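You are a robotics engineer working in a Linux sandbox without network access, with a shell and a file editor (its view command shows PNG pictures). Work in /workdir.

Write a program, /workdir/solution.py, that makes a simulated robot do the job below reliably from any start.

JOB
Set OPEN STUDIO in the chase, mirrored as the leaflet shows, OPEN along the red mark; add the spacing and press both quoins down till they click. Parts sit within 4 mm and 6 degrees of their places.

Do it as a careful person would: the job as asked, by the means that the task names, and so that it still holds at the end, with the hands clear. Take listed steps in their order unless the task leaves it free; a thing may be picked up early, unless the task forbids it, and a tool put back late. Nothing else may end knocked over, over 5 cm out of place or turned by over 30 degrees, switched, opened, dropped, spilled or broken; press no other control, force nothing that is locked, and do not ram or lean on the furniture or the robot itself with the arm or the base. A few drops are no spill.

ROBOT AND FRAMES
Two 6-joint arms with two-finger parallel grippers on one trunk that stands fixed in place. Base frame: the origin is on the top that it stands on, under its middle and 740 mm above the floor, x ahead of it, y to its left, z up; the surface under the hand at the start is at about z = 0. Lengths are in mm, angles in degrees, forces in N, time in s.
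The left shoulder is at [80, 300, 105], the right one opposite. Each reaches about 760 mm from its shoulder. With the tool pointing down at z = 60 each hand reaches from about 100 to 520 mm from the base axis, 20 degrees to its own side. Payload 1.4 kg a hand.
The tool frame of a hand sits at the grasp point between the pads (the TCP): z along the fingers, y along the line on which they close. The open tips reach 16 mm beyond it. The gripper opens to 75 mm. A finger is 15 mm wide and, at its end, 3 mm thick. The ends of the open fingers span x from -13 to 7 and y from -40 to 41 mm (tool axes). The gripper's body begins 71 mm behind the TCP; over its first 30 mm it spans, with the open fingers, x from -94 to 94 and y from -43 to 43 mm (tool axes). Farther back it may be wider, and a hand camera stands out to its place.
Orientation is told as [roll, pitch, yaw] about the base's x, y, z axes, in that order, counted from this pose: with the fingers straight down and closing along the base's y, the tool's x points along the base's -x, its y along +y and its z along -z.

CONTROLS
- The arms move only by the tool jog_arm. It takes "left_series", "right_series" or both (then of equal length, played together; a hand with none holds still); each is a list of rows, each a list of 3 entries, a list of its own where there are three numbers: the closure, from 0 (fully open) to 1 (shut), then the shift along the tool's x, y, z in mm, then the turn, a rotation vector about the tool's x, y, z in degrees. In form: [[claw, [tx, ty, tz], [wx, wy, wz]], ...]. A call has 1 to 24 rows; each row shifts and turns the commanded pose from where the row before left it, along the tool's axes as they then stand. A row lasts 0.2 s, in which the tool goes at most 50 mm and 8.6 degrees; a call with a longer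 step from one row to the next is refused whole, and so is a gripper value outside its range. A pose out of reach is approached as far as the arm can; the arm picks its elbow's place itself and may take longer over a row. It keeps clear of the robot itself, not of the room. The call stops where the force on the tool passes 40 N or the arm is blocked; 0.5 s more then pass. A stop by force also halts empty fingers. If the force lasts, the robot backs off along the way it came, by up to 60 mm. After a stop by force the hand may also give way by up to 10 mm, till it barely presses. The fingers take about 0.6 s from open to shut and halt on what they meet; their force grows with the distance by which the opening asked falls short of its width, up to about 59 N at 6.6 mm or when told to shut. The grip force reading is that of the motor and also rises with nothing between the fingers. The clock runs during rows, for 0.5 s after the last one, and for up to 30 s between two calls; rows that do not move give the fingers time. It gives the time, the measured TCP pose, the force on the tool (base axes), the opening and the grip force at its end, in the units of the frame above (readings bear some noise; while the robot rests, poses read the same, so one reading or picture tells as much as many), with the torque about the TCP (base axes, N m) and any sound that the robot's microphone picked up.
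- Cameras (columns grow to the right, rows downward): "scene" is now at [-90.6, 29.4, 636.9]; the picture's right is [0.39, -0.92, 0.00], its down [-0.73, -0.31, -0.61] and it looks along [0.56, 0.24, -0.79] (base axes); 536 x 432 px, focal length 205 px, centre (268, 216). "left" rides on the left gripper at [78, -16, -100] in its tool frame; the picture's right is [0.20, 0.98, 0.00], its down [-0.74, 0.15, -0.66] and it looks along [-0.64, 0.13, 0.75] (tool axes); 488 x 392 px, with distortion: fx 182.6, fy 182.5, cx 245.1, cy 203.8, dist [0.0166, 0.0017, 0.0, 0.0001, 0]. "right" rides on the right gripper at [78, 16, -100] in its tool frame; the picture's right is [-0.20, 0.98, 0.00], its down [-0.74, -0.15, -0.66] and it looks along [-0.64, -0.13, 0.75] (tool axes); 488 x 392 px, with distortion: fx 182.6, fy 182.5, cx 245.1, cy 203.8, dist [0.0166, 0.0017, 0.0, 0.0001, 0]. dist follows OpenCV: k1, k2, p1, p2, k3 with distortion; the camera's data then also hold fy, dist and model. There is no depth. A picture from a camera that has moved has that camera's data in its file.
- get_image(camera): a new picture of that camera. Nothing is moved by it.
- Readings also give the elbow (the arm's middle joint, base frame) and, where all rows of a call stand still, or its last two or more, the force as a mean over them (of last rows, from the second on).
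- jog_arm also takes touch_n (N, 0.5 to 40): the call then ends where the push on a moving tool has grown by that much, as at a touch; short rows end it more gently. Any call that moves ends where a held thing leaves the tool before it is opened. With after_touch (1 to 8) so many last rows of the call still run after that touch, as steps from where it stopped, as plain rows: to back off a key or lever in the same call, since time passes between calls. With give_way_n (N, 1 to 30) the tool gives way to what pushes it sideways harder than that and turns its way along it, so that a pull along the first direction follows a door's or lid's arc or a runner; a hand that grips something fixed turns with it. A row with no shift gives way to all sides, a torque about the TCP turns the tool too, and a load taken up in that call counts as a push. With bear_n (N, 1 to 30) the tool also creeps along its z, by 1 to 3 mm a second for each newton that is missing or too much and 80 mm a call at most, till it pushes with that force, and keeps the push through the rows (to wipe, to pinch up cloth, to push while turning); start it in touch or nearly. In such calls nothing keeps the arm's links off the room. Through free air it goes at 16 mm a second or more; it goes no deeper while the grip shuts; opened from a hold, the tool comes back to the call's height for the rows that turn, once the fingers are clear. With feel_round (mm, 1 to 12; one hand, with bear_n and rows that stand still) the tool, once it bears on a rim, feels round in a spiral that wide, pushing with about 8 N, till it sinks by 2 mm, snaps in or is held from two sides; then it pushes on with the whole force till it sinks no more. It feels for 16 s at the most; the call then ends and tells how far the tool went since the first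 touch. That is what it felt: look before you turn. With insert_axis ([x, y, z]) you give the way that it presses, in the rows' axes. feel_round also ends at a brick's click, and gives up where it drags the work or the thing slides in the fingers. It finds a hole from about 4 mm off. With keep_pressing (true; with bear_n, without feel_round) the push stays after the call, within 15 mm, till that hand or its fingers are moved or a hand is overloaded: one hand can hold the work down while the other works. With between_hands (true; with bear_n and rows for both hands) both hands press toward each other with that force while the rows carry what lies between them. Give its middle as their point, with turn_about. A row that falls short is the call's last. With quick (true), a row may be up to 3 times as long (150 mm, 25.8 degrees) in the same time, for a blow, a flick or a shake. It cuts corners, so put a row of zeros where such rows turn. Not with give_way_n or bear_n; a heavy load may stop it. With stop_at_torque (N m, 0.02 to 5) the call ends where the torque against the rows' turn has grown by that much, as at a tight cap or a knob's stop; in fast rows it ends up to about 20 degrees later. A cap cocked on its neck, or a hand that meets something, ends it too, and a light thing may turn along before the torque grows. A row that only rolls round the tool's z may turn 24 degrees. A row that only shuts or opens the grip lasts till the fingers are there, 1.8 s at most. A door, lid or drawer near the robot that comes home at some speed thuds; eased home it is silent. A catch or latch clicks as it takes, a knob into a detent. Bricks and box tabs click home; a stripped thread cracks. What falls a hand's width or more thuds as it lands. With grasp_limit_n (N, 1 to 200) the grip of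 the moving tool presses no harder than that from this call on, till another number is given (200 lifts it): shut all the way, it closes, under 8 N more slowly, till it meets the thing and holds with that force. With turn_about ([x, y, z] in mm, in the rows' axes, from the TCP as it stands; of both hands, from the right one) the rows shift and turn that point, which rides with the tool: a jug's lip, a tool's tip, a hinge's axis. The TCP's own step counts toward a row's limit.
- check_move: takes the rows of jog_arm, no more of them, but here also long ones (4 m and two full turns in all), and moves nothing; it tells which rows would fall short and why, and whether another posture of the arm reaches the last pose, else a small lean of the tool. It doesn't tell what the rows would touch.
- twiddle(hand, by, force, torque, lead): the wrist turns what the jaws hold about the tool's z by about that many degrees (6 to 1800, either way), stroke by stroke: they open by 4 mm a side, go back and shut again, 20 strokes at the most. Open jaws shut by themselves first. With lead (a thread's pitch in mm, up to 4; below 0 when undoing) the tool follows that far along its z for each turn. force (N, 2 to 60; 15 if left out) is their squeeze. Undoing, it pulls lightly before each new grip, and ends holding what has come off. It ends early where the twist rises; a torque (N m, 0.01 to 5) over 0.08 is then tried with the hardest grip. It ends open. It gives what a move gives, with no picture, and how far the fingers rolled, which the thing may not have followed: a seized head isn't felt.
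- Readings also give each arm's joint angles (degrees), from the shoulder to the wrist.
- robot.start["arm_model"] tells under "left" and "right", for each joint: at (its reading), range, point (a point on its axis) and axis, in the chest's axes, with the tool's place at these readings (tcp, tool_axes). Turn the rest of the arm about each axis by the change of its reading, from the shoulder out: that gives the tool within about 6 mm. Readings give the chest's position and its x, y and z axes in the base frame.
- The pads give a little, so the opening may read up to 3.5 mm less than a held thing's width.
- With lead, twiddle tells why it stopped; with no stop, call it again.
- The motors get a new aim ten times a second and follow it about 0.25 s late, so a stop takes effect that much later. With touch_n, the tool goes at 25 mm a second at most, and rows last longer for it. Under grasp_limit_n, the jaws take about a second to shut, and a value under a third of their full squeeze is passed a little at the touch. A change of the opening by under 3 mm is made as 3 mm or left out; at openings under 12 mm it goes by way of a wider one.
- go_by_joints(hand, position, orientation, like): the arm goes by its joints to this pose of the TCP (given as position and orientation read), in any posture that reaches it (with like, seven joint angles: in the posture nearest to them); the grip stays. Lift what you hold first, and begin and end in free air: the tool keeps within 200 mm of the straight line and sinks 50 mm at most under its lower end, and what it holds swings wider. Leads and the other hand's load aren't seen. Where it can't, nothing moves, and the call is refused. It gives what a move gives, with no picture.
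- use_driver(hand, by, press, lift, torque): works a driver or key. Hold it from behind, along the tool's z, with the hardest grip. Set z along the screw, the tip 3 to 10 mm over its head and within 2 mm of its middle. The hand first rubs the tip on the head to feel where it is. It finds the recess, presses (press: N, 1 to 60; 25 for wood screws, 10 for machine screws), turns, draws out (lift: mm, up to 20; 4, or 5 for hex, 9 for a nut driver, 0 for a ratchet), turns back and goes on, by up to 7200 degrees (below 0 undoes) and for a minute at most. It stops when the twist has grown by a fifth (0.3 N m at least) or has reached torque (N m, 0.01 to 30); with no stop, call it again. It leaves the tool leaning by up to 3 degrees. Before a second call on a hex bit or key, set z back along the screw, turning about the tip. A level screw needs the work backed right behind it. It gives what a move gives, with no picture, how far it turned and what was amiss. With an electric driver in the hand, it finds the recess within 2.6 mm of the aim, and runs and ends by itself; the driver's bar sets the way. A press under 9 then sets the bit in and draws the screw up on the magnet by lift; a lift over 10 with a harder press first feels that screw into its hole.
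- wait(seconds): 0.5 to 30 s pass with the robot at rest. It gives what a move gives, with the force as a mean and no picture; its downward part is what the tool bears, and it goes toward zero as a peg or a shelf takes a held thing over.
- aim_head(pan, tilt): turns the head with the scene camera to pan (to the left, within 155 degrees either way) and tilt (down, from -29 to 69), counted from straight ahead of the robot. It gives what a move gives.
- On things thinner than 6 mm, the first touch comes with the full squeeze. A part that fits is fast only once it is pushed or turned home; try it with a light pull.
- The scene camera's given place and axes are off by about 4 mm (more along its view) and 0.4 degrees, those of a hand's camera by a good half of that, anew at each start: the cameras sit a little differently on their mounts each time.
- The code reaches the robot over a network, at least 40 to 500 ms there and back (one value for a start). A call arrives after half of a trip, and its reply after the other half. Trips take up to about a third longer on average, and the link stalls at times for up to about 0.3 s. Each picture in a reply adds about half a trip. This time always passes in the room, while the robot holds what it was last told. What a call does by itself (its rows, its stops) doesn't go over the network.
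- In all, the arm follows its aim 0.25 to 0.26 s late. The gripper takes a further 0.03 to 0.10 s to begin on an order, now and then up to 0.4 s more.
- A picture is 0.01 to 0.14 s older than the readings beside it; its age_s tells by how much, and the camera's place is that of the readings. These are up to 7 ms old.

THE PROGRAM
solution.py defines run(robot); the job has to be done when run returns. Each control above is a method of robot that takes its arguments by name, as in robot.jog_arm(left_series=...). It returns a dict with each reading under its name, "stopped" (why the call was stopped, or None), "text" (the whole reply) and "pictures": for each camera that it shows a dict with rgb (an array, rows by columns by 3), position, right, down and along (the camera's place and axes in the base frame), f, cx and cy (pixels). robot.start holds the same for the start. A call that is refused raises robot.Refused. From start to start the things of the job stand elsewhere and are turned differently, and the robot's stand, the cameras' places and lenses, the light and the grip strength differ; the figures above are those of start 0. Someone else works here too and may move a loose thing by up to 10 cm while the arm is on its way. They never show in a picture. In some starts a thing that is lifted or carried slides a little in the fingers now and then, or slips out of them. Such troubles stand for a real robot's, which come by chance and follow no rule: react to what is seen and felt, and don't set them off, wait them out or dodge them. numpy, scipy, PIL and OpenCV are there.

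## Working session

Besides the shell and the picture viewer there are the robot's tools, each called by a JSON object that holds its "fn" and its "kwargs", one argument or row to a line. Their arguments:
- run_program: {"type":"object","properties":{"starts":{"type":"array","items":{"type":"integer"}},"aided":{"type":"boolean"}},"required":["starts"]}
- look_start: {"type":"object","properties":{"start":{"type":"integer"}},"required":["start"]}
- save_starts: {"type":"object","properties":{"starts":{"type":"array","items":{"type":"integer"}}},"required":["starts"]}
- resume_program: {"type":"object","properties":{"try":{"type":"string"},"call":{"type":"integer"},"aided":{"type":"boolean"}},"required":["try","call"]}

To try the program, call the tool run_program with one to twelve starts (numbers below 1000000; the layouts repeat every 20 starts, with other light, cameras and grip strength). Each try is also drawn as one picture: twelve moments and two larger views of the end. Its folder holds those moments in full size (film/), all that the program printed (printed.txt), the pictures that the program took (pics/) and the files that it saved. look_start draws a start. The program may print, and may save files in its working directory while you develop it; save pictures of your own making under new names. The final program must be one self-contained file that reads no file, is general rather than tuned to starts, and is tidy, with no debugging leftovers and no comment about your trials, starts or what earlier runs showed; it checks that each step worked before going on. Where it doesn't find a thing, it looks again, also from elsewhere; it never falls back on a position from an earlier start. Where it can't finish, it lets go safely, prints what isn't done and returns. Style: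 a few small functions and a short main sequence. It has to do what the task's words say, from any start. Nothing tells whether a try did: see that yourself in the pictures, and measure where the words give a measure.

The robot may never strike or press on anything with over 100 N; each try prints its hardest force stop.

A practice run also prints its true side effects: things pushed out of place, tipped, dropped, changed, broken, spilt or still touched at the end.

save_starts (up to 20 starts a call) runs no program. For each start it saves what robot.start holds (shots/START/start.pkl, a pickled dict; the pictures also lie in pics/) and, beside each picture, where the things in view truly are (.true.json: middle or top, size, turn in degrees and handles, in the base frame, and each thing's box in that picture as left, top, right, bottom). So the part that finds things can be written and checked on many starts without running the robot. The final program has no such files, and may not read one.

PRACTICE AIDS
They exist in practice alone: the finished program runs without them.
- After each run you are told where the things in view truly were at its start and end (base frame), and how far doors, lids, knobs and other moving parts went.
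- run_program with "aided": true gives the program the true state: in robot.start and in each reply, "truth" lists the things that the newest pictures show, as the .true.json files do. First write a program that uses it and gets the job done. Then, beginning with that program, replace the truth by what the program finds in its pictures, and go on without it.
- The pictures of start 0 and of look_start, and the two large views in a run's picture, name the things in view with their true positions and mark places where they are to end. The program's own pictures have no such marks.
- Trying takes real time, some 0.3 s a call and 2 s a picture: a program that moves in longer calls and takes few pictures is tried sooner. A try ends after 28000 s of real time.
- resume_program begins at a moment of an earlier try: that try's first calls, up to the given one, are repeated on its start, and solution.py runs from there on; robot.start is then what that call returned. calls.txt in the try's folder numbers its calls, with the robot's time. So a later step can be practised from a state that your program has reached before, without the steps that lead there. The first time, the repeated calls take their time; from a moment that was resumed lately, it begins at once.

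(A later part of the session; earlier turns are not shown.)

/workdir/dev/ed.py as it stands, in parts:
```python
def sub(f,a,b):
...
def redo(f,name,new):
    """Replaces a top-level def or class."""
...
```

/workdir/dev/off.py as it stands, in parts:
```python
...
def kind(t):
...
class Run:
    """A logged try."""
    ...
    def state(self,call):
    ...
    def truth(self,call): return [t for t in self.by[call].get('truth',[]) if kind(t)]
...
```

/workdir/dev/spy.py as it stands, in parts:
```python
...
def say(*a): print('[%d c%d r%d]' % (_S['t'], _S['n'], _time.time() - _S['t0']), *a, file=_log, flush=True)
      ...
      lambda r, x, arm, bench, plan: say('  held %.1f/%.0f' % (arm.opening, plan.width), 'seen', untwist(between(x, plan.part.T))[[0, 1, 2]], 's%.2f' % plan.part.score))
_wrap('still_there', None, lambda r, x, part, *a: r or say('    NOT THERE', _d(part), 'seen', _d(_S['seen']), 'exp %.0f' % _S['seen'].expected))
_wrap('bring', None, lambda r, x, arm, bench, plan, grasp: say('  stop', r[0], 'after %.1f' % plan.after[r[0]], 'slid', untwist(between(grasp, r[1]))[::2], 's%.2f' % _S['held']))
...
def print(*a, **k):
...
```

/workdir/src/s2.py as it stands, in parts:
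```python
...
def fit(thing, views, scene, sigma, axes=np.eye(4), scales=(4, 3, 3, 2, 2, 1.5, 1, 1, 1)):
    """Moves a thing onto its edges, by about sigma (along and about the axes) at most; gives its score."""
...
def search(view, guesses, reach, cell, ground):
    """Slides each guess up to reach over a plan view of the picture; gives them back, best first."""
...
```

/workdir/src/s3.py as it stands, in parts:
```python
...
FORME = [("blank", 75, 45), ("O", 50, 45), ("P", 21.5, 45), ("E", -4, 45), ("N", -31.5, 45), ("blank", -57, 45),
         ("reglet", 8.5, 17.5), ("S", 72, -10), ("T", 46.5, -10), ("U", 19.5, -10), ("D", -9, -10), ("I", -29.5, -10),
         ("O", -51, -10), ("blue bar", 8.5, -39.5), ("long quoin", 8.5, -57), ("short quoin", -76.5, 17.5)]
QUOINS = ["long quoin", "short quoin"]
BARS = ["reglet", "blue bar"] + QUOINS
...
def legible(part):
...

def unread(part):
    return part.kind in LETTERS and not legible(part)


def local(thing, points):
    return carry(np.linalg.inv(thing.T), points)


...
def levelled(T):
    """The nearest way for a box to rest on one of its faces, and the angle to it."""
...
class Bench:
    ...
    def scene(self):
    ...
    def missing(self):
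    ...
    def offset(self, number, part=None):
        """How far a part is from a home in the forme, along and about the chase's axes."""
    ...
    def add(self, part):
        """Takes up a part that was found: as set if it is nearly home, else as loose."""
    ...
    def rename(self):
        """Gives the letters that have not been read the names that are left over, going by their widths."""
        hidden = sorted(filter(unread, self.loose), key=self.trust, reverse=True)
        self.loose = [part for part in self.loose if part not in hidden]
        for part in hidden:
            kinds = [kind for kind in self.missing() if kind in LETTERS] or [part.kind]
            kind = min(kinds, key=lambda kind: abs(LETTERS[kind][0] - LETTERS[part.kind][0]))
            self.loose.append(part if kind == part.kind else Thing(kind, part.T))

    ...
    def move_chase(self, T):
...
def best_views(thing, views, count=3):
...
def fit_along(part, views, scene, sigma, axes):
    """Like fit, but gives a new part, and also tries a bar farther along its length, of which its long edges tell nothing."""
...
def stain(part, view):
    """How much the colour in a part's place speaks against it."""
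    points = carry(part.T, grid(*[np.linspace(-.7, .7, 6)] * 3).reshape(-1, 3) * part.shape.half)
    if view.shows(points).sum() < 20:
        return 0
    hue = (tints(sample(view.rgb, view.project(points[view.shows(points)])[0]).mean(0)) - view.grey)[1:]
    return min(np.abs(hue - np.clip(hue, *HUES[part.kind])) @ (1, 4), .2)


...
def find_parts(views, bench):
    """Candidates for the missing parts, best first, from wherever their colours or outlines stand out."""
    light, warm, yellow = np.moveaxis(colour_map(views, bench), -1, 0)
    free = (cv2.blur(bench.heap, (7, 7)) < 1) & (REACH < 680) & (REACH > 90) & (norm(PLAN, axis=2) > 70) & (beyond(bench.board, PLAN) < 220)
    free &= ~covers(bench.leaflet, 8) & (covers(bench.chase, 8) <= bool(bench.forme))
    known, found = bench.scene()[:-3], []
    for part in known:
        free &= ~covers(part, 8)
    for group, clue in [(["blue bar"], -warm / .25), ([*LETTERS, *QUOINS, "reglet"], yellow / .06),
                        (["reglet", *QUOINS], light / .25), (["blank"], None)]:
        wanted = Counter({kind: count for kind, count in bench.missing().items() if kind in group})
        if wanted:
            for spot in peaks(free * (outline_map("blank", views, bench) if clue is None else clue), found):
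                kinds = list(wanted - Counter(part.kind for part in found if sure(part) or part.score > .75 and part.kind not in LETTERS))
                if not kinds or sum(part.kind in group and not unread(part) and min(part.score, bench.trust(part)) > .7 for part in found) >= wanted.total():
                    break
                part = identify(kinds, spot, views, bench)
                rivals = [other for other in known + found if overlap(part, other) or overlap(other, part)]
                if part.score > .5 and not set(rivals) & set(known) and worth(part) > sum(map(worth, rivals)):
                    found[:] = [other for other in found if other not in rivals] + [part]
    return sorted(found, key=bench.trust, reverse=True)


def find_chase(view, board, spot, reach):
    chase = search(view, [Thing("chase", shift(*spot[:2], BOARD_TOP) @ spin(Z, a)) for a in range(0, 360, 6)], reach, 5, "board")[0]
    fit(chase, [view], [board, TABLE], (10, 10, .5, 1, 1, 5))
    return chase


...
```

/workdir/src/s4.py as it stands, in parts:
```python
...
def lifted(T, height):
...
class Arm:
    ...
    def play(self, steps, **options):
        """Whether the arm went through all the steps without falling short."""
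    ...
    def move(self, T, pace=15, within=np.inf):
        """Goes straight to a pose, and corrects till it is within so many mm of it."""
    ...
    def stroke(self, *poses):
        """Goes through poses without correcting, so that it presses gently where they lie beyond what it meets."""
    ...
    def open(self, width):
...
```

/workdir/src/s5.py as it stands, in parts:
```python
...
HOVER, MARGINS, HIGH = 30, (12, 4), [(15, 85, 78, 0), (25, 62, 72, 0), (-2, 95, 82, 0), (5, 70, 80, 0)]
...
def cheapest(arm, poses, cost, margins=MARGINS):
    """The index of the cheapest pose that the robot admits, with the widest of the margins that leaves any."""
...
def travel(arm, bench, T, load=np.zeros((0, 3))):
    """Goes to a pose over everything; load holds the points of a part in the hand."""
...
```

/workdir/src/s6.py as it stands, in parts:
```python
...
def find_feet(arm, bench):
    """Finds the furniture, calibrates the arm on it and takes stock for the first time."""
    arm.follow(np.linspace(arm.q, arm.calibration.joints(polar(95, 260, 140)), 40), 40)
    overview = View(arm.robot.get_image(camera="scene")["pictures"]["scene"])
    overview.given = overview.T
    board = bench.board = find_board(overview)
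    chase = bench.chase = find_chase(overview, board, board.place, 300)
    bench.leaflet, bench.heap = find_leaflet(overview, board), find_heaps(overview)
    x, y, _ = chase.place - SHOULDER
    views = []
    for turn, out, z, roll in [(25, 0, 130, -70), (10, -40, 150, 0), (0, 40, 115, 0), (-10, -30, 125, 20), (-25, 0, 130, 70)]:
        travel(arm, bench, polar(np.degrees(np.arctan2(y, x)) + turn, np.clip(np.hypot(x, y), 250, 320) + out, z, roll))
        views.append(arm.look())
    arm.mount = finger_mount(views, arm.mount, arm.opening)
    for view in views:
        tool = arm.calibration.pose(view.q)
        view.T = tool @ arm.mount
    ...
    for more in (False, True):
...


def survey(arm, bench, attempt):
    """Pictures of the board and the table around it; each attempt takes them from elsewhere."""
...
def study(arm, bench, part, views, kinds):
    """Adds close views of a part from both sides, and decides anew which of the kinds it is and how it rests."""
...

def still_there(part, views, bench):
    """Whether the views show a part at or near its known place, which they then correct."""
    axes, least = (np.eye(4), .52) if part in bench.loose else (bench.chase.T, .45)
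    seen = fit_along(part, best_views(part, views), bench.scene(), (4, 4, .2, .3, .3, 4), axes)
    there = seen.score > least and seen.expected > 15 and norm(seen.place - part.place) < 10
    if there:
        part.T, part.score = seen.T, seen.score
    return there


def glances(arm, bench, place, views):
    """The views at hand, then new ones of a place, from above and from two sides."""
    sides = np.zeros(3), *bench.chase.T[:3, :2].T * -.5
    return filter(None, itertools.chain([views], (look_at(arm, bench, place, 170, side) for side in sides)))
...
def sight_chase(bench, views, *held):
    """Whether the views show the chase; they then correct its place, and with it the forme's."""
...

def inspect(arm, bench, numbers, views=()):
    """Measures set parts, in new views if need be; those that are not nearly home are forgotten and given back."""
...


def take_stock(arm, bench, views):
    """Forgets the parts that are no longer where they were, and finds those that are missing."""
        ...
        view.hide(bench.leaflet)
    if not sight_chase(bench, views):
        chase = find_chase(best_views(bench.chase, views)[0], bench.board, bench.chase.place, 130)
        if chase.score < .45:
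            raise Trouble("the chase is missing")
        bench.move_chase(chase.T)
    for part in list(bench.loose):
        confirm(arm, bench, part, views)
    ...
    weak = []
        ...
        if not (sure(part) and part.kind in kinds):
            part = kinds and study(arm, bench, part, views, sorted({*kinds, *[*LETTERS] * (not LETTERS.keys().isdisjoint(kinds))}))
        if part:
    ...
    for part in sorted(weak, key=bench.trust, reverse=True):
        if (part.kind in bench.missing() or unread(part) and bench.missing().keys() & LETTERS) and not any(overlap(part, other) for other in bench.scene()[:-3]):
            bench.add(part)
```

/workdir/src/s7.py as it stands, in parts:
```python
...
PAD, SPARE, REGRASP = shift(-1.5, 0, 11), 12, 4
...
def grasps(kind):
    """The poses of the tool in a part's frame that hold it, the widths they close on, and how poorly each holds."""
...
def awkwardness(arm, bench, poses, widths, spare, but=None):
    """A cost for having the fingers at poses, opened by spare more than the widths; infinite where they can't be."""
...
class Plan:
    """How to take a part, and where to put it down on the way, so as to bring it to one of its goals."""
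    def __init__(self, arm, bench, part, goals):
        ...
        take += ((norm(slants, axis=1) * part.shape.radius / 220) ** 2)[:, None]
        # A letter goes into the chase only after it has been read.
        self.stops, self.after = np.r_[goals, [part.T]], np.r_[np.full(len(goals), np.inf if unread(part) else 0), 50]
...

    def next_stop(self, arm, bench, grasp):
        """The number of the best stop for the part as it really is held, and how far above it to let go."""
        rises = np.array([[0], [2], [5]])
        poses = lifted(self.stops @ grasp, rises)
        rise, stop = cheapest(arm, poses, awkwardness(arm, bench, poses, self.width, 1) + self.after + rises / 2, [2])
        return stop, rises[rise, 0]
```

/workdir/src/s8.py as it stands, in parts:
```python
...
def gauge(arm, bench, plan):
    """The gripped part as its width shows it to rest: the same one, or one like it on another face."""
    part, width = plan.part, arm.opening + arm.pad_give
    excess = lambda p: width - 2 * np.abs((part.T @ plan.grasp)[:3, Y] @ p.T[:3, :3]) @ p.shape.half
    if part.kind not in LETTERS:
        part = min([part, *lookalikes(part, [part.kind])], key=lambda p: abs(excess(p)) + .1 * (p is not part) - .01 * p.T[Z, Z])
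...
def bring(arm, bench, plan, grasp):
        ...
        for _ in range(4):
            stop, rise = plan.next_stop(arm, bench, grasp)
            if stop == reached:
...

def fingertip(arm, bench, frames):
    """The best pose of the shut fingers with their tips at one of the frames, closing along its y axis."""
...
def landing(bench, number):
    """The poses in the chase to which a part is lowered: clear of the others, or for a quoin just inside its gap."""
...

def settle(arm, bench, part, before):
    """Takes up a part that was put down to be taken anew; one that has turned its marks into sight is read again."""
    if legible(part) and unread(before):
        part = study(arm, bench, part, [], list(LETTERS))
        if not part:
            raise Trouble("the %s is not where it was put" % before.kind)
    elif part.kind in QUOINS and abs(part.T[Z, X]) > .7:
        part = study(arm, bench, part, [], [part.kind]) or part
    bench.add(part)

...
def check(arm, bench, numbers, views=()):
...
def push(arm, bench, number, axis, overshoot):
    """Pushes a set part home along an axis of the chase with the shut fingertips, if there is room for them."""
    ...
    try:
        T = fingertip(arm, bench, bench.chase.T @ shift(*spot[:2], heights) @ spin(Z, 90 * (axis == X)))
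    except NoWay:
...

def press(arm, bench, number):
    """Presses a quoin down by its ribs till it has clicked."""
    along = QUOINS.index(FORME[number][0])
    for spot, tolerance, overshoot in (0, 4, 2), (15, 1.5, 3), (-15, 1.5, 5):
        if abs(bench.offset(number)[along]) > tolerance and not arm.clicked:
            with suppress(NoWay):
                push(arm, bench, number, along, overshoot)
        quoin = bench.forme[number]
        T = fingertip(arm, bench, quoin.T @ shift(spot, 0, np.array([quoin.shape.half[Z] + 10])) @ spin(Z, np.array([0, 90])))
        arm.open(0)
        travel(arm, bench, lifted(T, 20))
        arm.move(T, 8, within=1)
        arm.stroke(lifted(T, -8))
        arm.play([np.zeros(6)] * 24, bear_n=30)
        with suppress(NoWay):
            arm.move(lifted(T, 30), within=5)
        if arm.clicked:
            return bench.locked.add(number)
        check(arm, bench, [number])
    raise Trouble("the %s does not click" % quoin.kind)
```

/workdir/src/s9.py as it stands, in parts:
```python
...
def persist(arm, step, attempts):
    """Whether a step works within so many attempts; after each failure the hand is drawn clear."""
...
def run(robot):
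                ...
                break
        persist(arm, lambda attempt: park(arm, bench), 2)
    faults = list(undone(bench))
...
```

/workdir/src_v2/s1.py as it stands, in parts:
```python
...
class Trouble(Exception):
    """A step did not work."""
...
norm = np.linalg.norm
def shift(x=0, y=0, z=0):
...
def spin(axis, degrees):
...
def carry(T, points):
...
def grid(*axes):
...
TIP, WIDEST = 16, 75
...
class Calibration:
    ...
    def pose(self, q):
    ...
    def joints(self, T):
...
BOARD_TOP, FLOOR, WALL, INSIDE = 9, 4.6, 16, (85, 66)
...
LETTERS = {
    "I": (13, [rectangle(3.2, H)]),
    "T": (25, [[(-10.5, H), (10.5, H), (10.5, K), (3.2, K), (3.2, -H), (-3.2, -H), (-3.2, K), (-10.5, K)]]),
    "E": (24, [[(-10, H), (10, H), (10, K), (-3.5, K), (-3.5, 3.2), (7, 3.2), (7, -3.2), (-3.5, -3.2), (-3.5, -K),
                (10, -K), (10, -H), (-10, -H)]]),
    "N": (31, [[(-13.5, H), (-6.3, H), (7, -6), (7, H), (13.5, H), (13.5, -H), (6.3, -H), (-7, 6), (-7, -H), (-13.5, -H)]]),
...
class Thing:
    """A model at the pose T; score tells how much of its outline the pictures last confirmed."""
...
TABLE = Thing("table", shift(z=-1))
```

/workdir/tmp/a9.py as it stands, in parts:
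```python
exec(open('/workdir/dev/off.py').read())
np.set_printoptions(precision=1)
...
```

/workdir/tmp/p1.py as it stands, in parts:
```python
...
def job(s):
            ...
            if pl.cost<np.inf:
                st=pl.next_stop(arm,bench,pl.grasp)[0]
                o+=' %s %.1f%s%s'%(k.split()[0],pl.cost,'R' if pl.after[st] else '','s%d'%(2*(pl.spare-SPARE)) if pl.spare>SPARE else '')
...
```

```bash
cd /workdir; for s in 0 2 5; do echo == $s; sed -n '/SET 14/,$p' runs/020_start$s/log.txt | grep -vE "study|pick|held|  stop |FINAL|move calls|stock|candid" | cut -c1-150; done; cat > tmp/a10.py <<'E'
exec(open('/workdir/dev/off.py').read())
for name in sys.argv[1:]:
    R=Run(name); last={}; ch=None
    for g in R.pics:
        T=R.truth(g['call']); ch=([t for t in T if kind(t)=='chase'] or [ch])[0]
        for t in T:
            if ch and 'quoin' in kind(t) and norm(np.subtract(t['centre'],ch['centre']))<100 and t['centre'][2]<45:
                d=carry(spin(Z,-ch['yaw']),np.subtract(t['centre'],ch['centre'])); key=tuple(t['centre'])
                if last.get(kind(t))!=key: print(name,g['call'],kind(t),d,t['tilt'],t['yaw']-ch['yaw'])
                last[kind(t)]=key
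E
python tmp/a10.py 020_start0 020_start2 020_start5
```

```text
== 0
[1614 c1029 r1736] SET 14 long quoin refusals 0
[1654 c1074 r1776]     chase [-2.2  1.1 -0.   0.   0.   0.3] [296.3 207.4   9.8] y-134.3 t0.4
[1674 c1088 r1796]   offset [-3.1  1.3  0.1] s0.65
[1674 c1088 r1796] PRESS 14
[1705 c1103 r1824]   push 14 0 [-3.8  2.1  0.3]
[1743 c1125 r1859]    ! None {'heard': 'snap'}
[1746 c1127 r1862] SET 15 short quoin refusals 0
[1746 c1127 r1862] PRINT Setback: the short quoin is missing
[1803 c1164 r1907]     chase [-1.4  2.3 -0.1 -0.  -0.   0.1] [296.3 206.1   9.8] y-134.5 t0.4
[1824 c1175 r1926] SET 15 short quoin refusals 0
[2127 c1348 r2212]   offset [ 0.6  0.5 -0.1] s0.75
[2127 c1348 r2212] PRESS 15
[2148 c1358 r2229]    ! None {'heard': 'snap'}
[2159 c1365 r2241]     NOT THERE blank [275.7 120.8  23.6] y-134 t0 s0.72 seen blank [275.2 121.4  23.6] y-133 t0 s0.81 exp 11
[2170 c1370 r2249]     NOT THERE blank [276.3 121.1  23.6] y-134 t0 s0.72 seen blank [278.5 120.1  23.6] y-134 t0 s0.44 exp 28
[2175 c1373 r2253]     NOT THERE blank [275.6 120.4  23.6] y-134 t0 s0.72 seen blank [277.4 120.2  23.6] y-134 t0 s0.42 exp 24
[2181 c1375 r2256] PRINT Not done: the blank is not in its place
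[2181 c1375 r2256] END
== 2
[1669 c1073 r1748] SET 14 long quoin refusals 0
[1788 c1197 r1859]   offset [-2.4  0.6 -0.1] s0.71
[1788 c1197 r1859] PRESS 14
[1818 c1214 r1887]   push 14 0 [-2.8 -0.1 -0.4]
[1837 c1225 r1899]    ! None {'heard': 'snap'}
[1861 c1239 r1921] SET 15 short quoin refusals 0
[2015 c1340 r2072]     chase [-1.8 -0.4  0.   0.   0.   1.1] [337.3 201.6   9.6] y-134.0 t0.3
[2015 c1340 r2072]   offset [ 1.2  0.8 -0.8] s0.67
[2015 c1340 r2072] PRESS 15
[2033 c1349 r2089]    ! None {'heard': 'snap'}
[2043 c1356 r2099]     chase [ 2.5 -0.5  0.  -0.  -0.  -1. ] [335.3 200.1   9.6] y-134.9 t0.3
[2043 c1356 r2099]     NOT THERE blank [314.5 115.6  23.3] y-135 t0 s0.72 seen blank [314.3 115.4  23.3] y-134 t0 s0.73 exp 13
[2062 c1364 r2112] PRINT The forme is set and locked.
[2062 c1364 r2112] END
== 5
[1530 c1047 r1611] SET 14 long quoin refusals 0
[1566 c1096 r1646]     chase [ 2.1  0.6 -0.   0.  -0.   0.3] [330.9 206.7   9.5] y-134.4 t0.4
[1581 c1107 r1661]   offset [ 1.2 -0.3 -0.2] s0.61
[1581 c1107 r1661] PRESS 14
[1607 c1122 r1685]     chase [-3.4 -0.6  0.  -0.   0.   0.2] [333.  208.5   9.5] y-134.6 t0.4
[1607 c1122 r1685]   push 14 0 [ 3.  -1.  -0.3]
[1620 c1130 r1694]    ! None {'heard': 'snap'}
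[1640 c1143 r1714] SET 15 short quoin refusals 0
[1862 c1301 r1935]   offset [ 0.9  2.2 -0. ] s0.62
[1862 c1301 r1935] PRESS 15
[1889 c1316 r1961]   push 15 1 [0.2 3.  0.3]
[1916 c1334 r1987]    ! None {'heard': 'snap'}
[1931 c1343 r2002] PRINT The forme is set and locked.
[1931 c1343 r2002] END
020_start0 1088 long quoin [  4.  -55.9   7. ] 0 180.0
020_start0 1103 long quoin [  4.7 -55.2   7. ] 0 180.0
020_start0 1134 long quoin [  8.2 -57.4   7. ] 0 180.0
020_start2 1197 long quoin [  4.9 -57.3   8. ] 0 180.0
020_start2 1214 long quoin [  5.7 -58.    7. ] 0 180.0
020_start2 1245 long quoin [  8.5 -58.    7. ] 0 180.0
020_start2 1356 long quoin [  7.8 -57.3   7. ] 0 180.0
020_start5 1107 long quoin [ 11.3 -58.    8. ] 0 180.0
020_start5 1122 long quoin [ 10.6 -58.7   7. ] 0 180.0
020_start5 1155 long quoin [  9.2 -57.3   7. ] 0 180.0
020_start5 1341 long quoin [  8.5 -56.6   7. ] 0 180.0
```

```bash
cd /workdir; grep -B9 -A3 "missed the blank" runs/020_start2/log.txt | cut -c1-160; echo; grep -B7 -A3 "keeps sliding" runs/020_start5/log.txt | cut -c1-160; echo; sed -n '/c1175/,/c1348/p' runs/020_start0/log.txt | cut -c1-160; echo; grep -c "pick" runs/020_start*/log.txt; grep -h "NOT THERE" runs/020_start*/log.txt | awk '{print $6,$7, $(NF-2), $NF}' | tr '\n' ';'
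```

```text
[188 c96 r377]   study long quoin [177.2  96.2  17. ] y55 t90 s0.73 -> long quoin [179.2  96.   17.2] y55 t90 s0.71
[204 c104 r408]   study N [565.7 455.5  15.5] y-7 t90 s0.69 -> U [567.  456.6  19.9] y27 t86 s0.70
[233 c112 r426]   study blank [331.1 439.2   9. ] y102 t0 s0.60 -> blank [330.7 439.    9.9] y-90 t90 s0.62
[233 c112 r426]   study blank [712.1 332.8   9. ] y104 t0 s0.55 -> None
[233 c112 r426] stock missing {}
[233 c112 r430] feet [-0.2  0.8 -0.4 -2.6  0.1 -2.7 -9.9 -0.  -2.  -0.2 -0.9 -0.  -0.2  0.6 -3.9 -0.2 -0.5 -0. ] chase [333.7 201.9   9.8] y-135 t0 s0.75
[233 c112 r430] SET 0 blank refusals 0
[233 c114 r435]   pick blank [330.7 439.    9.9] y-90 t90 s0.62 cost 0.0 spare 12 lean 0 pad [0. 0. 0.]
[253 c122 r444]   held 18.5/18 seen [ 0.  -1.2 -1.2] s0.71
[253 c122 r444] PRINT Setback: the fingers missed the blank
[304 c159 r480] stock views [129, 132, 135, 138, 141, 144, 147, 150, 153, 156, 159]
[304 c159 r480]     NOT THERE N [207.7 -69.   20.5] y-135 t0 s0.86 seen N [205.5 -63.6  20.5] y-136 t0 s0.10 exp 405
[312 c162 r485]     NOT THERE N [207.7 -69.   20.5] y-135 t0 s0.86 seen N [206.6 -67.8  20.5] y-135 t0 s0.07 exp 170

[267 c146 r434]   stop 0 after 0.0 slid [ 0.3 -0.   0.4] s0.66
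[280 c155 r448]   offset [-1.  -7.7  0.2] s0.83
[280 c155 r448] SET 1 O refusals 0
[280 c157 r451]   pick O [421.5 418.3  20.5] y-40 t0 s0.80 cost 0.9 spare 12 lean 0 pad [ 0.   0.  -1.2]
[297 c167 r462]   held 41.0/42 seen [-1.4  0.8 -0. ] s0.77
[345 c199 r519]    move calls 6 [ 0.  -0.2  0.1  0.   0.3  0.2]
[355 c207 r529]    move calls 8 [ 0.1 -0.6  1.   0.2  0.2 -0. ]
[362 c211 r535] PRINT Setback: the O keeps sliding
[417 c250 r576] stock views [218, 221, 224, 227, 232, 235, 238, 241, 244, 247, 250]
[424 c253 r584] candidates O 0.81
[424 c253 r584] stock missing {}

[1824 c1175 r1926]   study short quoin [122.2 102.8  17.1] y45 t90 s0.79 -> short quoin [121.8 102.8  17.1] y45 t90 s0.79
[1824 c1175 r1926] stock missing {}
[1824 c1175 r1926] SET 15 short quoin refusals 0
[1824 c1176 r1937]   pick short quoin [121.8 102.8  17.1] y45 t90 s0.79 cost 20.1 spare 12 lean 40 pad [ 0. -4.  0.]
[1851 c1186 r1950]   held 20.5/21 seen [4.  0.1 1. ] s0.52
[1861 c1193 r1965]   stop 166 after 15.6 slid [ 1.2 -0.3 -0.7] s0.91
[1889 c1211 r1991]   study short quoin [368.  522.   42.5] y20 t90 s0.00 -> short quoin [367.6 525.5  42.4] y125 t90 s0.79
[1889 c1212 r2002]   pick short quoin [367.6 525.5  42.4] y125 t90 s0.79 cost 16.3 spare 12 lean 10 pad [ 0. -4.  0.]
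[1917 c1225 r2016]   held 20.5/21 seen [0.  0.9 1.5] s0.76
[1929 c1232 r2031]   stop 159 after 15.6 slid [ 2.1 -0.   0.3] s0.80
[1940 c1239 r2041]    move calls 5 [ 0.3 -0.2  0.5 -0.1 -0.1  0.2]
[1958 c1251 r2057]   study short quoin [368.  522.   42.5] y-120 t90 s0.00 -> short quoin [370.3 523.1  42.5] y38 t90 s0.77
[1958 c1252 r2066]   pick short quoin [370.3 523.1  42.5] y38 t90 s0.77 cost 16.1 spare 12 lean 10 pad [0. 0. 0.]
[1986 c1263 r2079]   held 20.5/21 seen [ 0.1 -2.7  0.1] s0.94
[1993 c1269 r2089]   stop 65 after 15.6 slid [ 1.1 -0.   0.5] s0.81
[2027 c1290 r2117]   study short quoin [296.  450.   42.5] y160 t90 s0.00 -> short quoin [294.9 449.3  42.4] y13 t90 s0.85
[2027 c1291 r2127]   pick short quoin [294.9 449.3  42.4] y13 t90 s0.85 cost 9.9 spare 12 lean 50 pad [15.   0.   6.1]
[2057 c1304 r2142]   held 15.5/16 seen [0.1 0.2 0.2] s0.72
[2068 c1312 r2158]   stop 19 after 6.4 slid [ 0.8  0.3 -0.6] s0.68
[2085 c1323 r2176]   pick short quoin [296.  450.   10.5] y-40 t0 s0.00 cost 2.0 spare 12 lean 10 pad [15.   0.   8.1]
[2105 c1332 r2189]   held 15.2/16 seen [4.7 2.7 0.1] s0.90
[2111 c1338 r2197]   stop 0 after 0.0 slid [0.1 0.3 0.7] s0.80
[2127 c1348 r2212]   offset [ 0.6  0.5 -0.1] s0.75

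runs/020_start0/log.txt:25
runs/020_start2/log.txt:28
runs/020_start3/log.txt:28
runs/020_start5/log.txt:25
runs/020_start6/log.txt:28
runs/020_start8/log.txt:24
blank [275.7 s0.81 11;blank [276.3 s0.44 28;blank [275.6 s0.42 24;N [207.7 s0.10 405;N [207.7 s0.07 170;N [207.7 s0.08 182;N [207.7 s0.12 216;blank [331.8 s0.44 52;blank [331.8 s0.19 7;blank [314.5 s0.73 13;N [ s0.49 157;I [489.2 s0.04 122;I [489.2 s0.02 116;I [489.2 s0.03 102;I [489.2 s0.02 93;blue bar s0.40 183;blue bar s0.40 149;blank [356. s0.73 77;blank [356. s0.15 28;blank [356. s0.41 9;blank [309.3 s0.77 14;
```

```bash
cd /workdir; cat > tmp/a11.py <<'E'
exec(open('/workdir/dev/off.py').read())
R=Run('020_start0')
class Rob:
    def check_move(s,**k): return {}
for c,st in ((1176,166),(1212,159),(1252,65),(1291,19)):
    arm,bench=R.state(c); arm.robot=Rob(); part=[p for p in bench.loose if p.kind=='short quoin'][0]
    pl=Plan(arm,bench,part,bench.chase.T@landing(bench,15))
    print(c,'is',part.place,'x',part.T[:3,X],'z',part.T[:3,Z].round(2),'cost %.1f'%pl.cost,'-> stop',pl.stops[st][:3,3],'x',pl.stops[st][:3,X],'z',pl.stops[st][:3,Z].round(2),pl.after[st])
    G,w,poor=grasps(part.kind); T=pl.stops[st]; h=awkwardness(arm,bench,T@G,w,SPARE,part)+poor
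    for ww in np.unique(w): i=np.where(w==ww,h,np.inf).argmin(); print('      w',ww,'best %.1f'%h[i],'n',np.sum((h<np.inf)&(w==ww)))
    ok=(w==16)&(h<np.inf); lean=np.degrees(np.arccos(-(T@G)[:,Z,Z]))[ok]; print('      leans',np.unique(lean.round()),'after min',np.sort(pl.after)[:12])
E
python tmp/a11.py
```

```text
1176 is [121.8 102.8  17.1] x [0.7 0.7 0. ] z [-0.7  0.7 -0. ] cost 20.1 -> stop [368.  522.   42.5] x [0. 0. 1.] z [-0.9 -0.3  0. ] 15.59210303171804
      w 16.0 best 0.2 n 90
      w 21.0 best 0.3 n 179
      leans [ 0. 10. 20. 30. 40. 50. 60.] after min [0.  0.  6.4 6.4 6.4 6.4 6.4 6.4 6.4 6.4 6.4 6.4]
1212 is [367.6 525.5  42.4] x [-0.  0. -1.] z [ 0.9  0.4 -0. ] cost 16.3 -> stop [368.  522.   42.5] x [-0. -0. -1.] z [-0.5 -0.9  0. ] 15.59210303171804
      w 16.0 best 0.2 n 90
      w 21.0 best 0.3 n 177
      leans [ 0. 10. 20. 30. 40. 50. 60.] after min [0.  0.  6.4 6.4 6.4 6.4 6.4 6.4 6.4 6.4 6.4 6.4]
1252 is [370.3 523.1  42.5] x [ 0.  0. -1.] z [0.5 0.9 0. ] cost 16.1 -> stop [296.  450.   42.5] x [-0.  0. -1.] z [-0.9  0.3  0. ] 15.59210303171804
      w 16.0 best 0.2 n 178
      w 21.0 best 0.2 n 96
      leans [ 0. 10. 20. 30. 40. 50. 60.] after min [0.  0.  6.4 6.4 6.4 6.4 6.4 6.4 6.4 6.4 6.4 6.4]
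1291 is [294.9 449.3  42.4] x [ 0.  0. -1.] z [-0.9  0.4 -0. ] cost 9.9 -> stop [296.  450.   10.5] x [ 0.8 -0.6  0. ] z [0. 0. 1.] 6.430604842447075
      w 16.0 best 0.1 n 281
      w 21.0 best inf n 0
      leans [ 0. 10. 20. 30. 40. 50.] after min [0.  0.  6.4 6.4 6.4 6.4 6.4 6.4 6.4 6.4 6.4 6.4]
```

```bash
cd /workdir; cat > tmp/a11.py <<'E'
exec(open('/workdir/dev/off.py').read())
R=Run('020_start0')
class Rob:
    def check_move(s,**k): return {}
arm,bench=R.state(1212); arm.robot=Rob(); part=[p for p in bench.loose if p.kind=='short quoin'][0]
pl=Plan(arm,bench,part,bench.chase.T@landing(bench,15)); T0=pl.stops[159]
arm,bench=R.state(1252); part=[p for p in bench.loose if p.kind=='short quoin'][0]
G,w,poor=grasps(part.kind)
for T in (T0,part.T):
    h=awkwardness(arm,bench,T@G,w,SPARE,part)+poor; lean=np.degrees(np.arccos(-(T@G)[:,Z,Z])); down=np.degrees(np.arccos(-G[:,Z,Z]))
    print(T[:3].round(2).ravel())
    for d in range(30,100,10):
        ok=(w==16)&(np.abs(down-d)<1); i=np.where(ok,h,np.inf).argmin(); print('  angle to the ribs',d,'%.1f'%h[i] if ok[i] else '-',arm.calibration.joints(T@G[i]).round() if ok[i] else '')
E
python tmp/a11.py
```

```text
[ -0.    0.9  -0.5 368.   -0.   -0.5  -0.9 522.   -1.    0.    0.   42.5]
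  angle to the ribs 30 3.1 [ 26.  -7. 147. -21. -29. -18.]
  angle to the ribs 40 2.1 [ 29.  -2. 139.  -8. -24. -21.]
  angle to the ribs 50 1.4 [ 32.   2. 129.   7. -18. -22.]
  angle to the ribs 60 0.8 [ 34.   6. 120.  21. -14. -23.]
  angle to the ribs 70 0.4 [ 36.  13. 109.  34.  -9. -23.]
  angle to the ribs 80 0.2 [ 38.  22.  93.  50.  -5. -22.]
  angle to the ribs 90 1.6 [ 39.  29.  83.  62.  -1. -21.]
[  0.   -0.9   0.5 370.3   0.    0.5   0.9 523.1  -1.   -0.    0.   42.5]
  angle to the ribs 30 - 
  angle to the ribs 40 - 
  angle to the ribs 50 - 
  angle to the ribs 60 - 
  angle to the ribs 70 - 
  angle to the ribs 80 - 
  angle to the ribs 90 1.9 [ 40.  31.  80.  63.  -1. -21.]
```

```bash
cd /workdir; cat > tmp/e3.py <<'E'
import sys; sys.path.insert(0,'dev')
from ed import *
# gauge
sub('s8','''    part, width = plan.part, arm.opening + arm.pad_give
    excess = lambda p: width - 2 * np.abs((part.T @ plan.grasp)[:3, Y] @ p.T[:3, :3]) @ p.shape.half
''','''    part, across = plan.part, (plan.part.T @ plan.grasp)[:3, Y]
    excess = lambda p: arm.opening + arm.pad_give - 2 * np.abs(across @ p.T[:3, :3]) @ p.shape.half
''')
# staying with a stop
sub('s7','''    def next_stop(self, arm, bench, grasp):
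        """The number of the best stop for the part as it really is held, and how far above it to let go."""
        rises = np.array([[0], [2], [5]])
        poses = lifted(self.stops @ grasp, rises)
        rise, stop = cheapest(arm, poses, awkwardness(arm, bench, poses, self.width, 1) + self.after + rises / 2, [2])
''','''    def next_stop(self, arm, bench, grasp, reached):
        """The number of the best stop for the part as it really is held, and how far above it to let go."""
        rises, detour = np.array([[0], [2], [5]]), np.arange(len(self.stops)) != reached
        poses = lifted(self.stops @ grasp, rises)
        rise, stop = cheapest(arm, poses, awkwardness(arm, bench, poses, self.width, 1) + self.after + rises / 2 + 2 * detour, [2])
''')
sub('s8','plan.next_stop(arm, bench, grasp)','plan.next_stop(arm, bench, grasp, reached)')
sub('/workdir/tmp/p1.py','pl.grasp)[0]','pl.grasp,None)[0]')
# fingertips
redo('s8','fingertip','''
def fingertip(arm, bench, frames, leans):
    """The best pose of the shut fingers with their tips at one of the frames, closing along its y axis."""
    turns = spin(Z, np.array([0, 180]))[:, None] @ spin(Y, 180 - np.array(leans)) @ shift(z=-TIP)
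    poses = frames[:, None, None] @ turns
    return poses[cheapest(arm, poses, awkwardness(arm, bench, poses, 0, 0))]
''')
sub('s8','''spin(Z, 90 * (axis == X)))''','''spin(Z, 90 * (axis == X)), range(-30, 31, 15))''')
redo('s8','press','''
def press(arm, bench, number):
    """Presses a quoin down by its ribs till it has clicked, which it does only near the middle of its gap."""
    along = QUOINS.index(FORME[number][0])
    for spot, tolerance, overshoot in (0, 2.2, 2), (10, 1.2, 3), (-10, 1.2, 4):
        if abs(bench.offset(number)[along]) > tolerance and not arm.clicked:
            with suppress(NoWay):
                push(arm, bench, number, along, overshoot)
        quoin = bench.forme[number]
        frames = quoin.T @ shift(spot, 0, quoin.shape.half[Z] + 10) @ spin(Z, np.array([0, 90]))
        # These leans keep the wrist nearly over the fingertips, which would slide off otherwise.
        T = fingertip(arm, bench, frames, (5, 14, 23))
        arm.open(0)
        travel(arm, bench, lifted(T, 20))
        arm.move(T, 8, within=1)
        arm.stroke(lifted(T, -8))
        arm.play([np.zeros(6)] * 24, bear_n=30)
        with suppress(NoWay):
            arm.move(lifted(arm.T, 45))
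        if arm.clicked:
            return bench.locked.add(number)
        check(arm, bench, [number])
    raise Trouble("the %s does not click" % quoin.kind)
''')
# blanks in the chase
sub('s3','''    points = carry(part.T, grid(*[np.linspace(-.7, .7, 6)] * 3).reshape(-1, 3) * part.shape.half)
''','''    points = carry(part.T, grid(*[np.linspace(-.7, .7, 6)] * 3).reshape(-1, 3) * part.shape.half)
    points[:, Z] = points[:, Z].max() if levelled(part.T)[1] < 10 else points[:, Z]
''')
sub('s3','''the colour in a part's place speaks''','''the colour in the place of a part's top speaks''')
redo('s6','still_there','''
def still_there(part, views, bench):
    """Whether the views show a part at or near its known place, which they then correct."""
    views, (axes, least) = best_views(part, views), (np.eye(4), .52) if part in bench.loose else (bench.chase.T, .45)
    seen = fit_along(part, views, bench.scene(), (4, 4, .2, .3, .3, 4), axes)
    # A blank shows little outline, so its colour has a say.
    if part.kind == "blank":
        least += np.mean([stain(seen, view) for view in views]) - .12
    there = seen.score > least and seen.expected > 10 and norm(seen.place - part.place) < 10
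    if there:
        part.T, part.score = seen.T, seen.score
    return there
''')
# quoins are read like letters
sub('s3','''def unread(part):
    return part.kind in LETTERS and not legible(part)
''','''def unread(part):
    """Whether a part has its marks turned away, so that it may be taken for another or for lying otherwise."""
    return part.shape.mask is not None and part.T[Z, Z] < .7
''')
sub('s3','''sorted(filter(unread, self.loose), key=self.trust, reverse=True)''','''sorted((part for part in self.loose if part.kind in LETTERS and unread(part)), key=self.trust, reverse=True)''')
sub('s3','''part.kind in group and not unread(part) and min''','''part.kind in group and (part.kind in BARS or not unread(part)) and min''')
sub('s6','''        if (part.kind in bench.missing() or unread(part) and bench.missing().keys() & LETTERS) and not any(''','''        if set(namesakes(part.kind)) & set(bench.missing()) and not any(''')
sub('s6','''sorted({*kinds, *[*LETTERS] * (not LETTERS.keys().isdisjoint(kinds))})''','''sorted({name for kind in kinds for name in namesakes(kind)})''')
sub('s3','''def local(thing''','''def namesakes(kind):
    """The kinds that a part of this kind may prove to be once it is read."""
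    return list(LETTERS) if kind in LETTERS else [kind]


def local(thing''')
sub('s7','# A letter goes into the chase only after it has been read.','# A part with marks goes into the chase only after they have been seen from above.')
redo('s8','settle','''
def settle(arm, bench, part, before):
    """Takes up a part that was put down to be taken anew; one that has turned its marks into sight is read again."""
    if unread(before) and not unread(part):
        part = study(arm, bench, part, [], namesakes(part.kind))
    if not part:
        raise Trouble("the %s is not where it was put" % before.kind)
    bench.add(part)
''')
# finding a moved chase
redo('s3','find_chase','''
def find_chase(view, board, guess, reach, turn):
    """The chase, up to so many mm and degrees from a guess at its pose."""
    guesses = [Thing("chase", shift(*guess[:2, 3], BOARD_TOP) @ levelled(guess)[0] @ spin(Z, a)) for a in range(-turn, turn, 6)]
    chase = search(view, guesses, reach, 5, "board")[0]
    fit(chase, [view], [board, TABLE], (10, 10, .5, 1, 1, 5))
    return chase
''')
sub('s6','find_chase(overview, board, board.place, 300)','find_chase(overview, board, board.T, 300, 180)')
sub('s6','''    if not sight_chase(bench, views):
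        chase = find_chase(best_views(bench.chase, views)[0], bench.board, bench.chase.place, 130)
        if chase.score < .45:
            raise Trouble("the chase is missing")
        bench.move_chase(chase.T)
''','''    if not sight_chase(bench, views):
        seek_chase(bench, views)
''')
sub('s6','''def inspect(''','''def seek_chase(bench, views):
    """Finds the chase after it has been moved."""
    found = [find_chase(view, bench.board, bench.chase.T, 130, 42) for view in best_views(bench.chase, views)]
    bench.move_chase(max(found, key=lambda chase: chase.expected * (chase.score - .4)).T)
    if not sight_chase(bench, views):
        raise Trouble("the chase is missing")


def inspect(''')
redo('s9','park','''
def review(arm, bench, attempt):
    """Takes a last look at the forme."""
    if attempt:
        take_stock(arm, bench, survey(arm, bench, attempt))
    elif bench.forme:
        inspect(arm, bench, list(bench.forme))


def park(arm, bench):
    travel(arm, bench, arm.calibration.pose(np.r_[40, HIGH[0], 0]))
    arm.open(WIDEST)
''')
sub('s9','''        persist(arm, lambda attempt: park(''','''        persist(arm, lambda attempt: review(arm, bench, attempt), 2)
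        persist(arm, lambda attempt: park(''')
E
python tmp/e3.py && dev/mk.sh dev/spy.py; grep -n "def guesses" -A1 src/s3.py; sed -n '/^def take_stock/,$p' src/s6.py
```

```text
247:def guesses(kinds, spot, bench, upright):
248-    """The ways in which parts may stand, or else lie, at a spot; near the board's edge they may lean on it."""
def take_stock(arm, bench, views):
    """Forgets the parts that are no longer where they were, and finds those that are missing."""
    for view in views:
        view.hide(bench.leaflet)
    if not sight_chase(bench, views):
        seek_chase(bench, views)
    for part in list(bench.loose):
        confirm(arm, bench, part, views)
    if bench.forme:
        inspect(arm, bench, list(bench.forme))
    weak = []
    for part in find_parts(views, bench) if bench.missing() else []:
        kinds = [kind for kind in bench.missing() if (kind in BARS) == (part.kind in BARS)]
        if not (sure(part) and part.kind in kinds):
            part = kinds and study(arm, bench, part, views, sorted({name for kind in kinds for name in namesakes(kind)}))
        if part:
            (bench.add if bench.trust(part) > .66 else weak.append)(part)
    for part in sorted(weak, key=bench.trust, reverse=True):
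        if set(namesakes(part.kind)) & set(bench.missing()) and not any(overlap(part, other) for other in bench.scene()[:-3]):
            bench.add(part)
```

```bash
cd /workdir && ls && wc -l src/*.py solution.py && cat dev/mk.sh && ls runs | tail -12
```

```text
dev
log.txt
pics
runs
shots
solution.py
src
src_v1
src_v2
start0
tmp
   259 src/s1.py
   289 src/s2.py
   394 src/s3.py
    98 src/s4.py
    80 src/s5.py
   159 src/s6.py
   102 src/s7.py
   239 src/s8.py
    60 src/s9.py
  1762 solution.py
  3442 total
#!/bin/bash
cd /workdir; cat src/s*.py "$@" > solution.py; python -m pyflakes solution.py 2>/dev/null; python -c "import solution"
017_start9
018_start9
019_start0
019_start19
019_start2
019_start9
020_start0
020_start2
020_start3
020_start5
020_start6
020_start8
```

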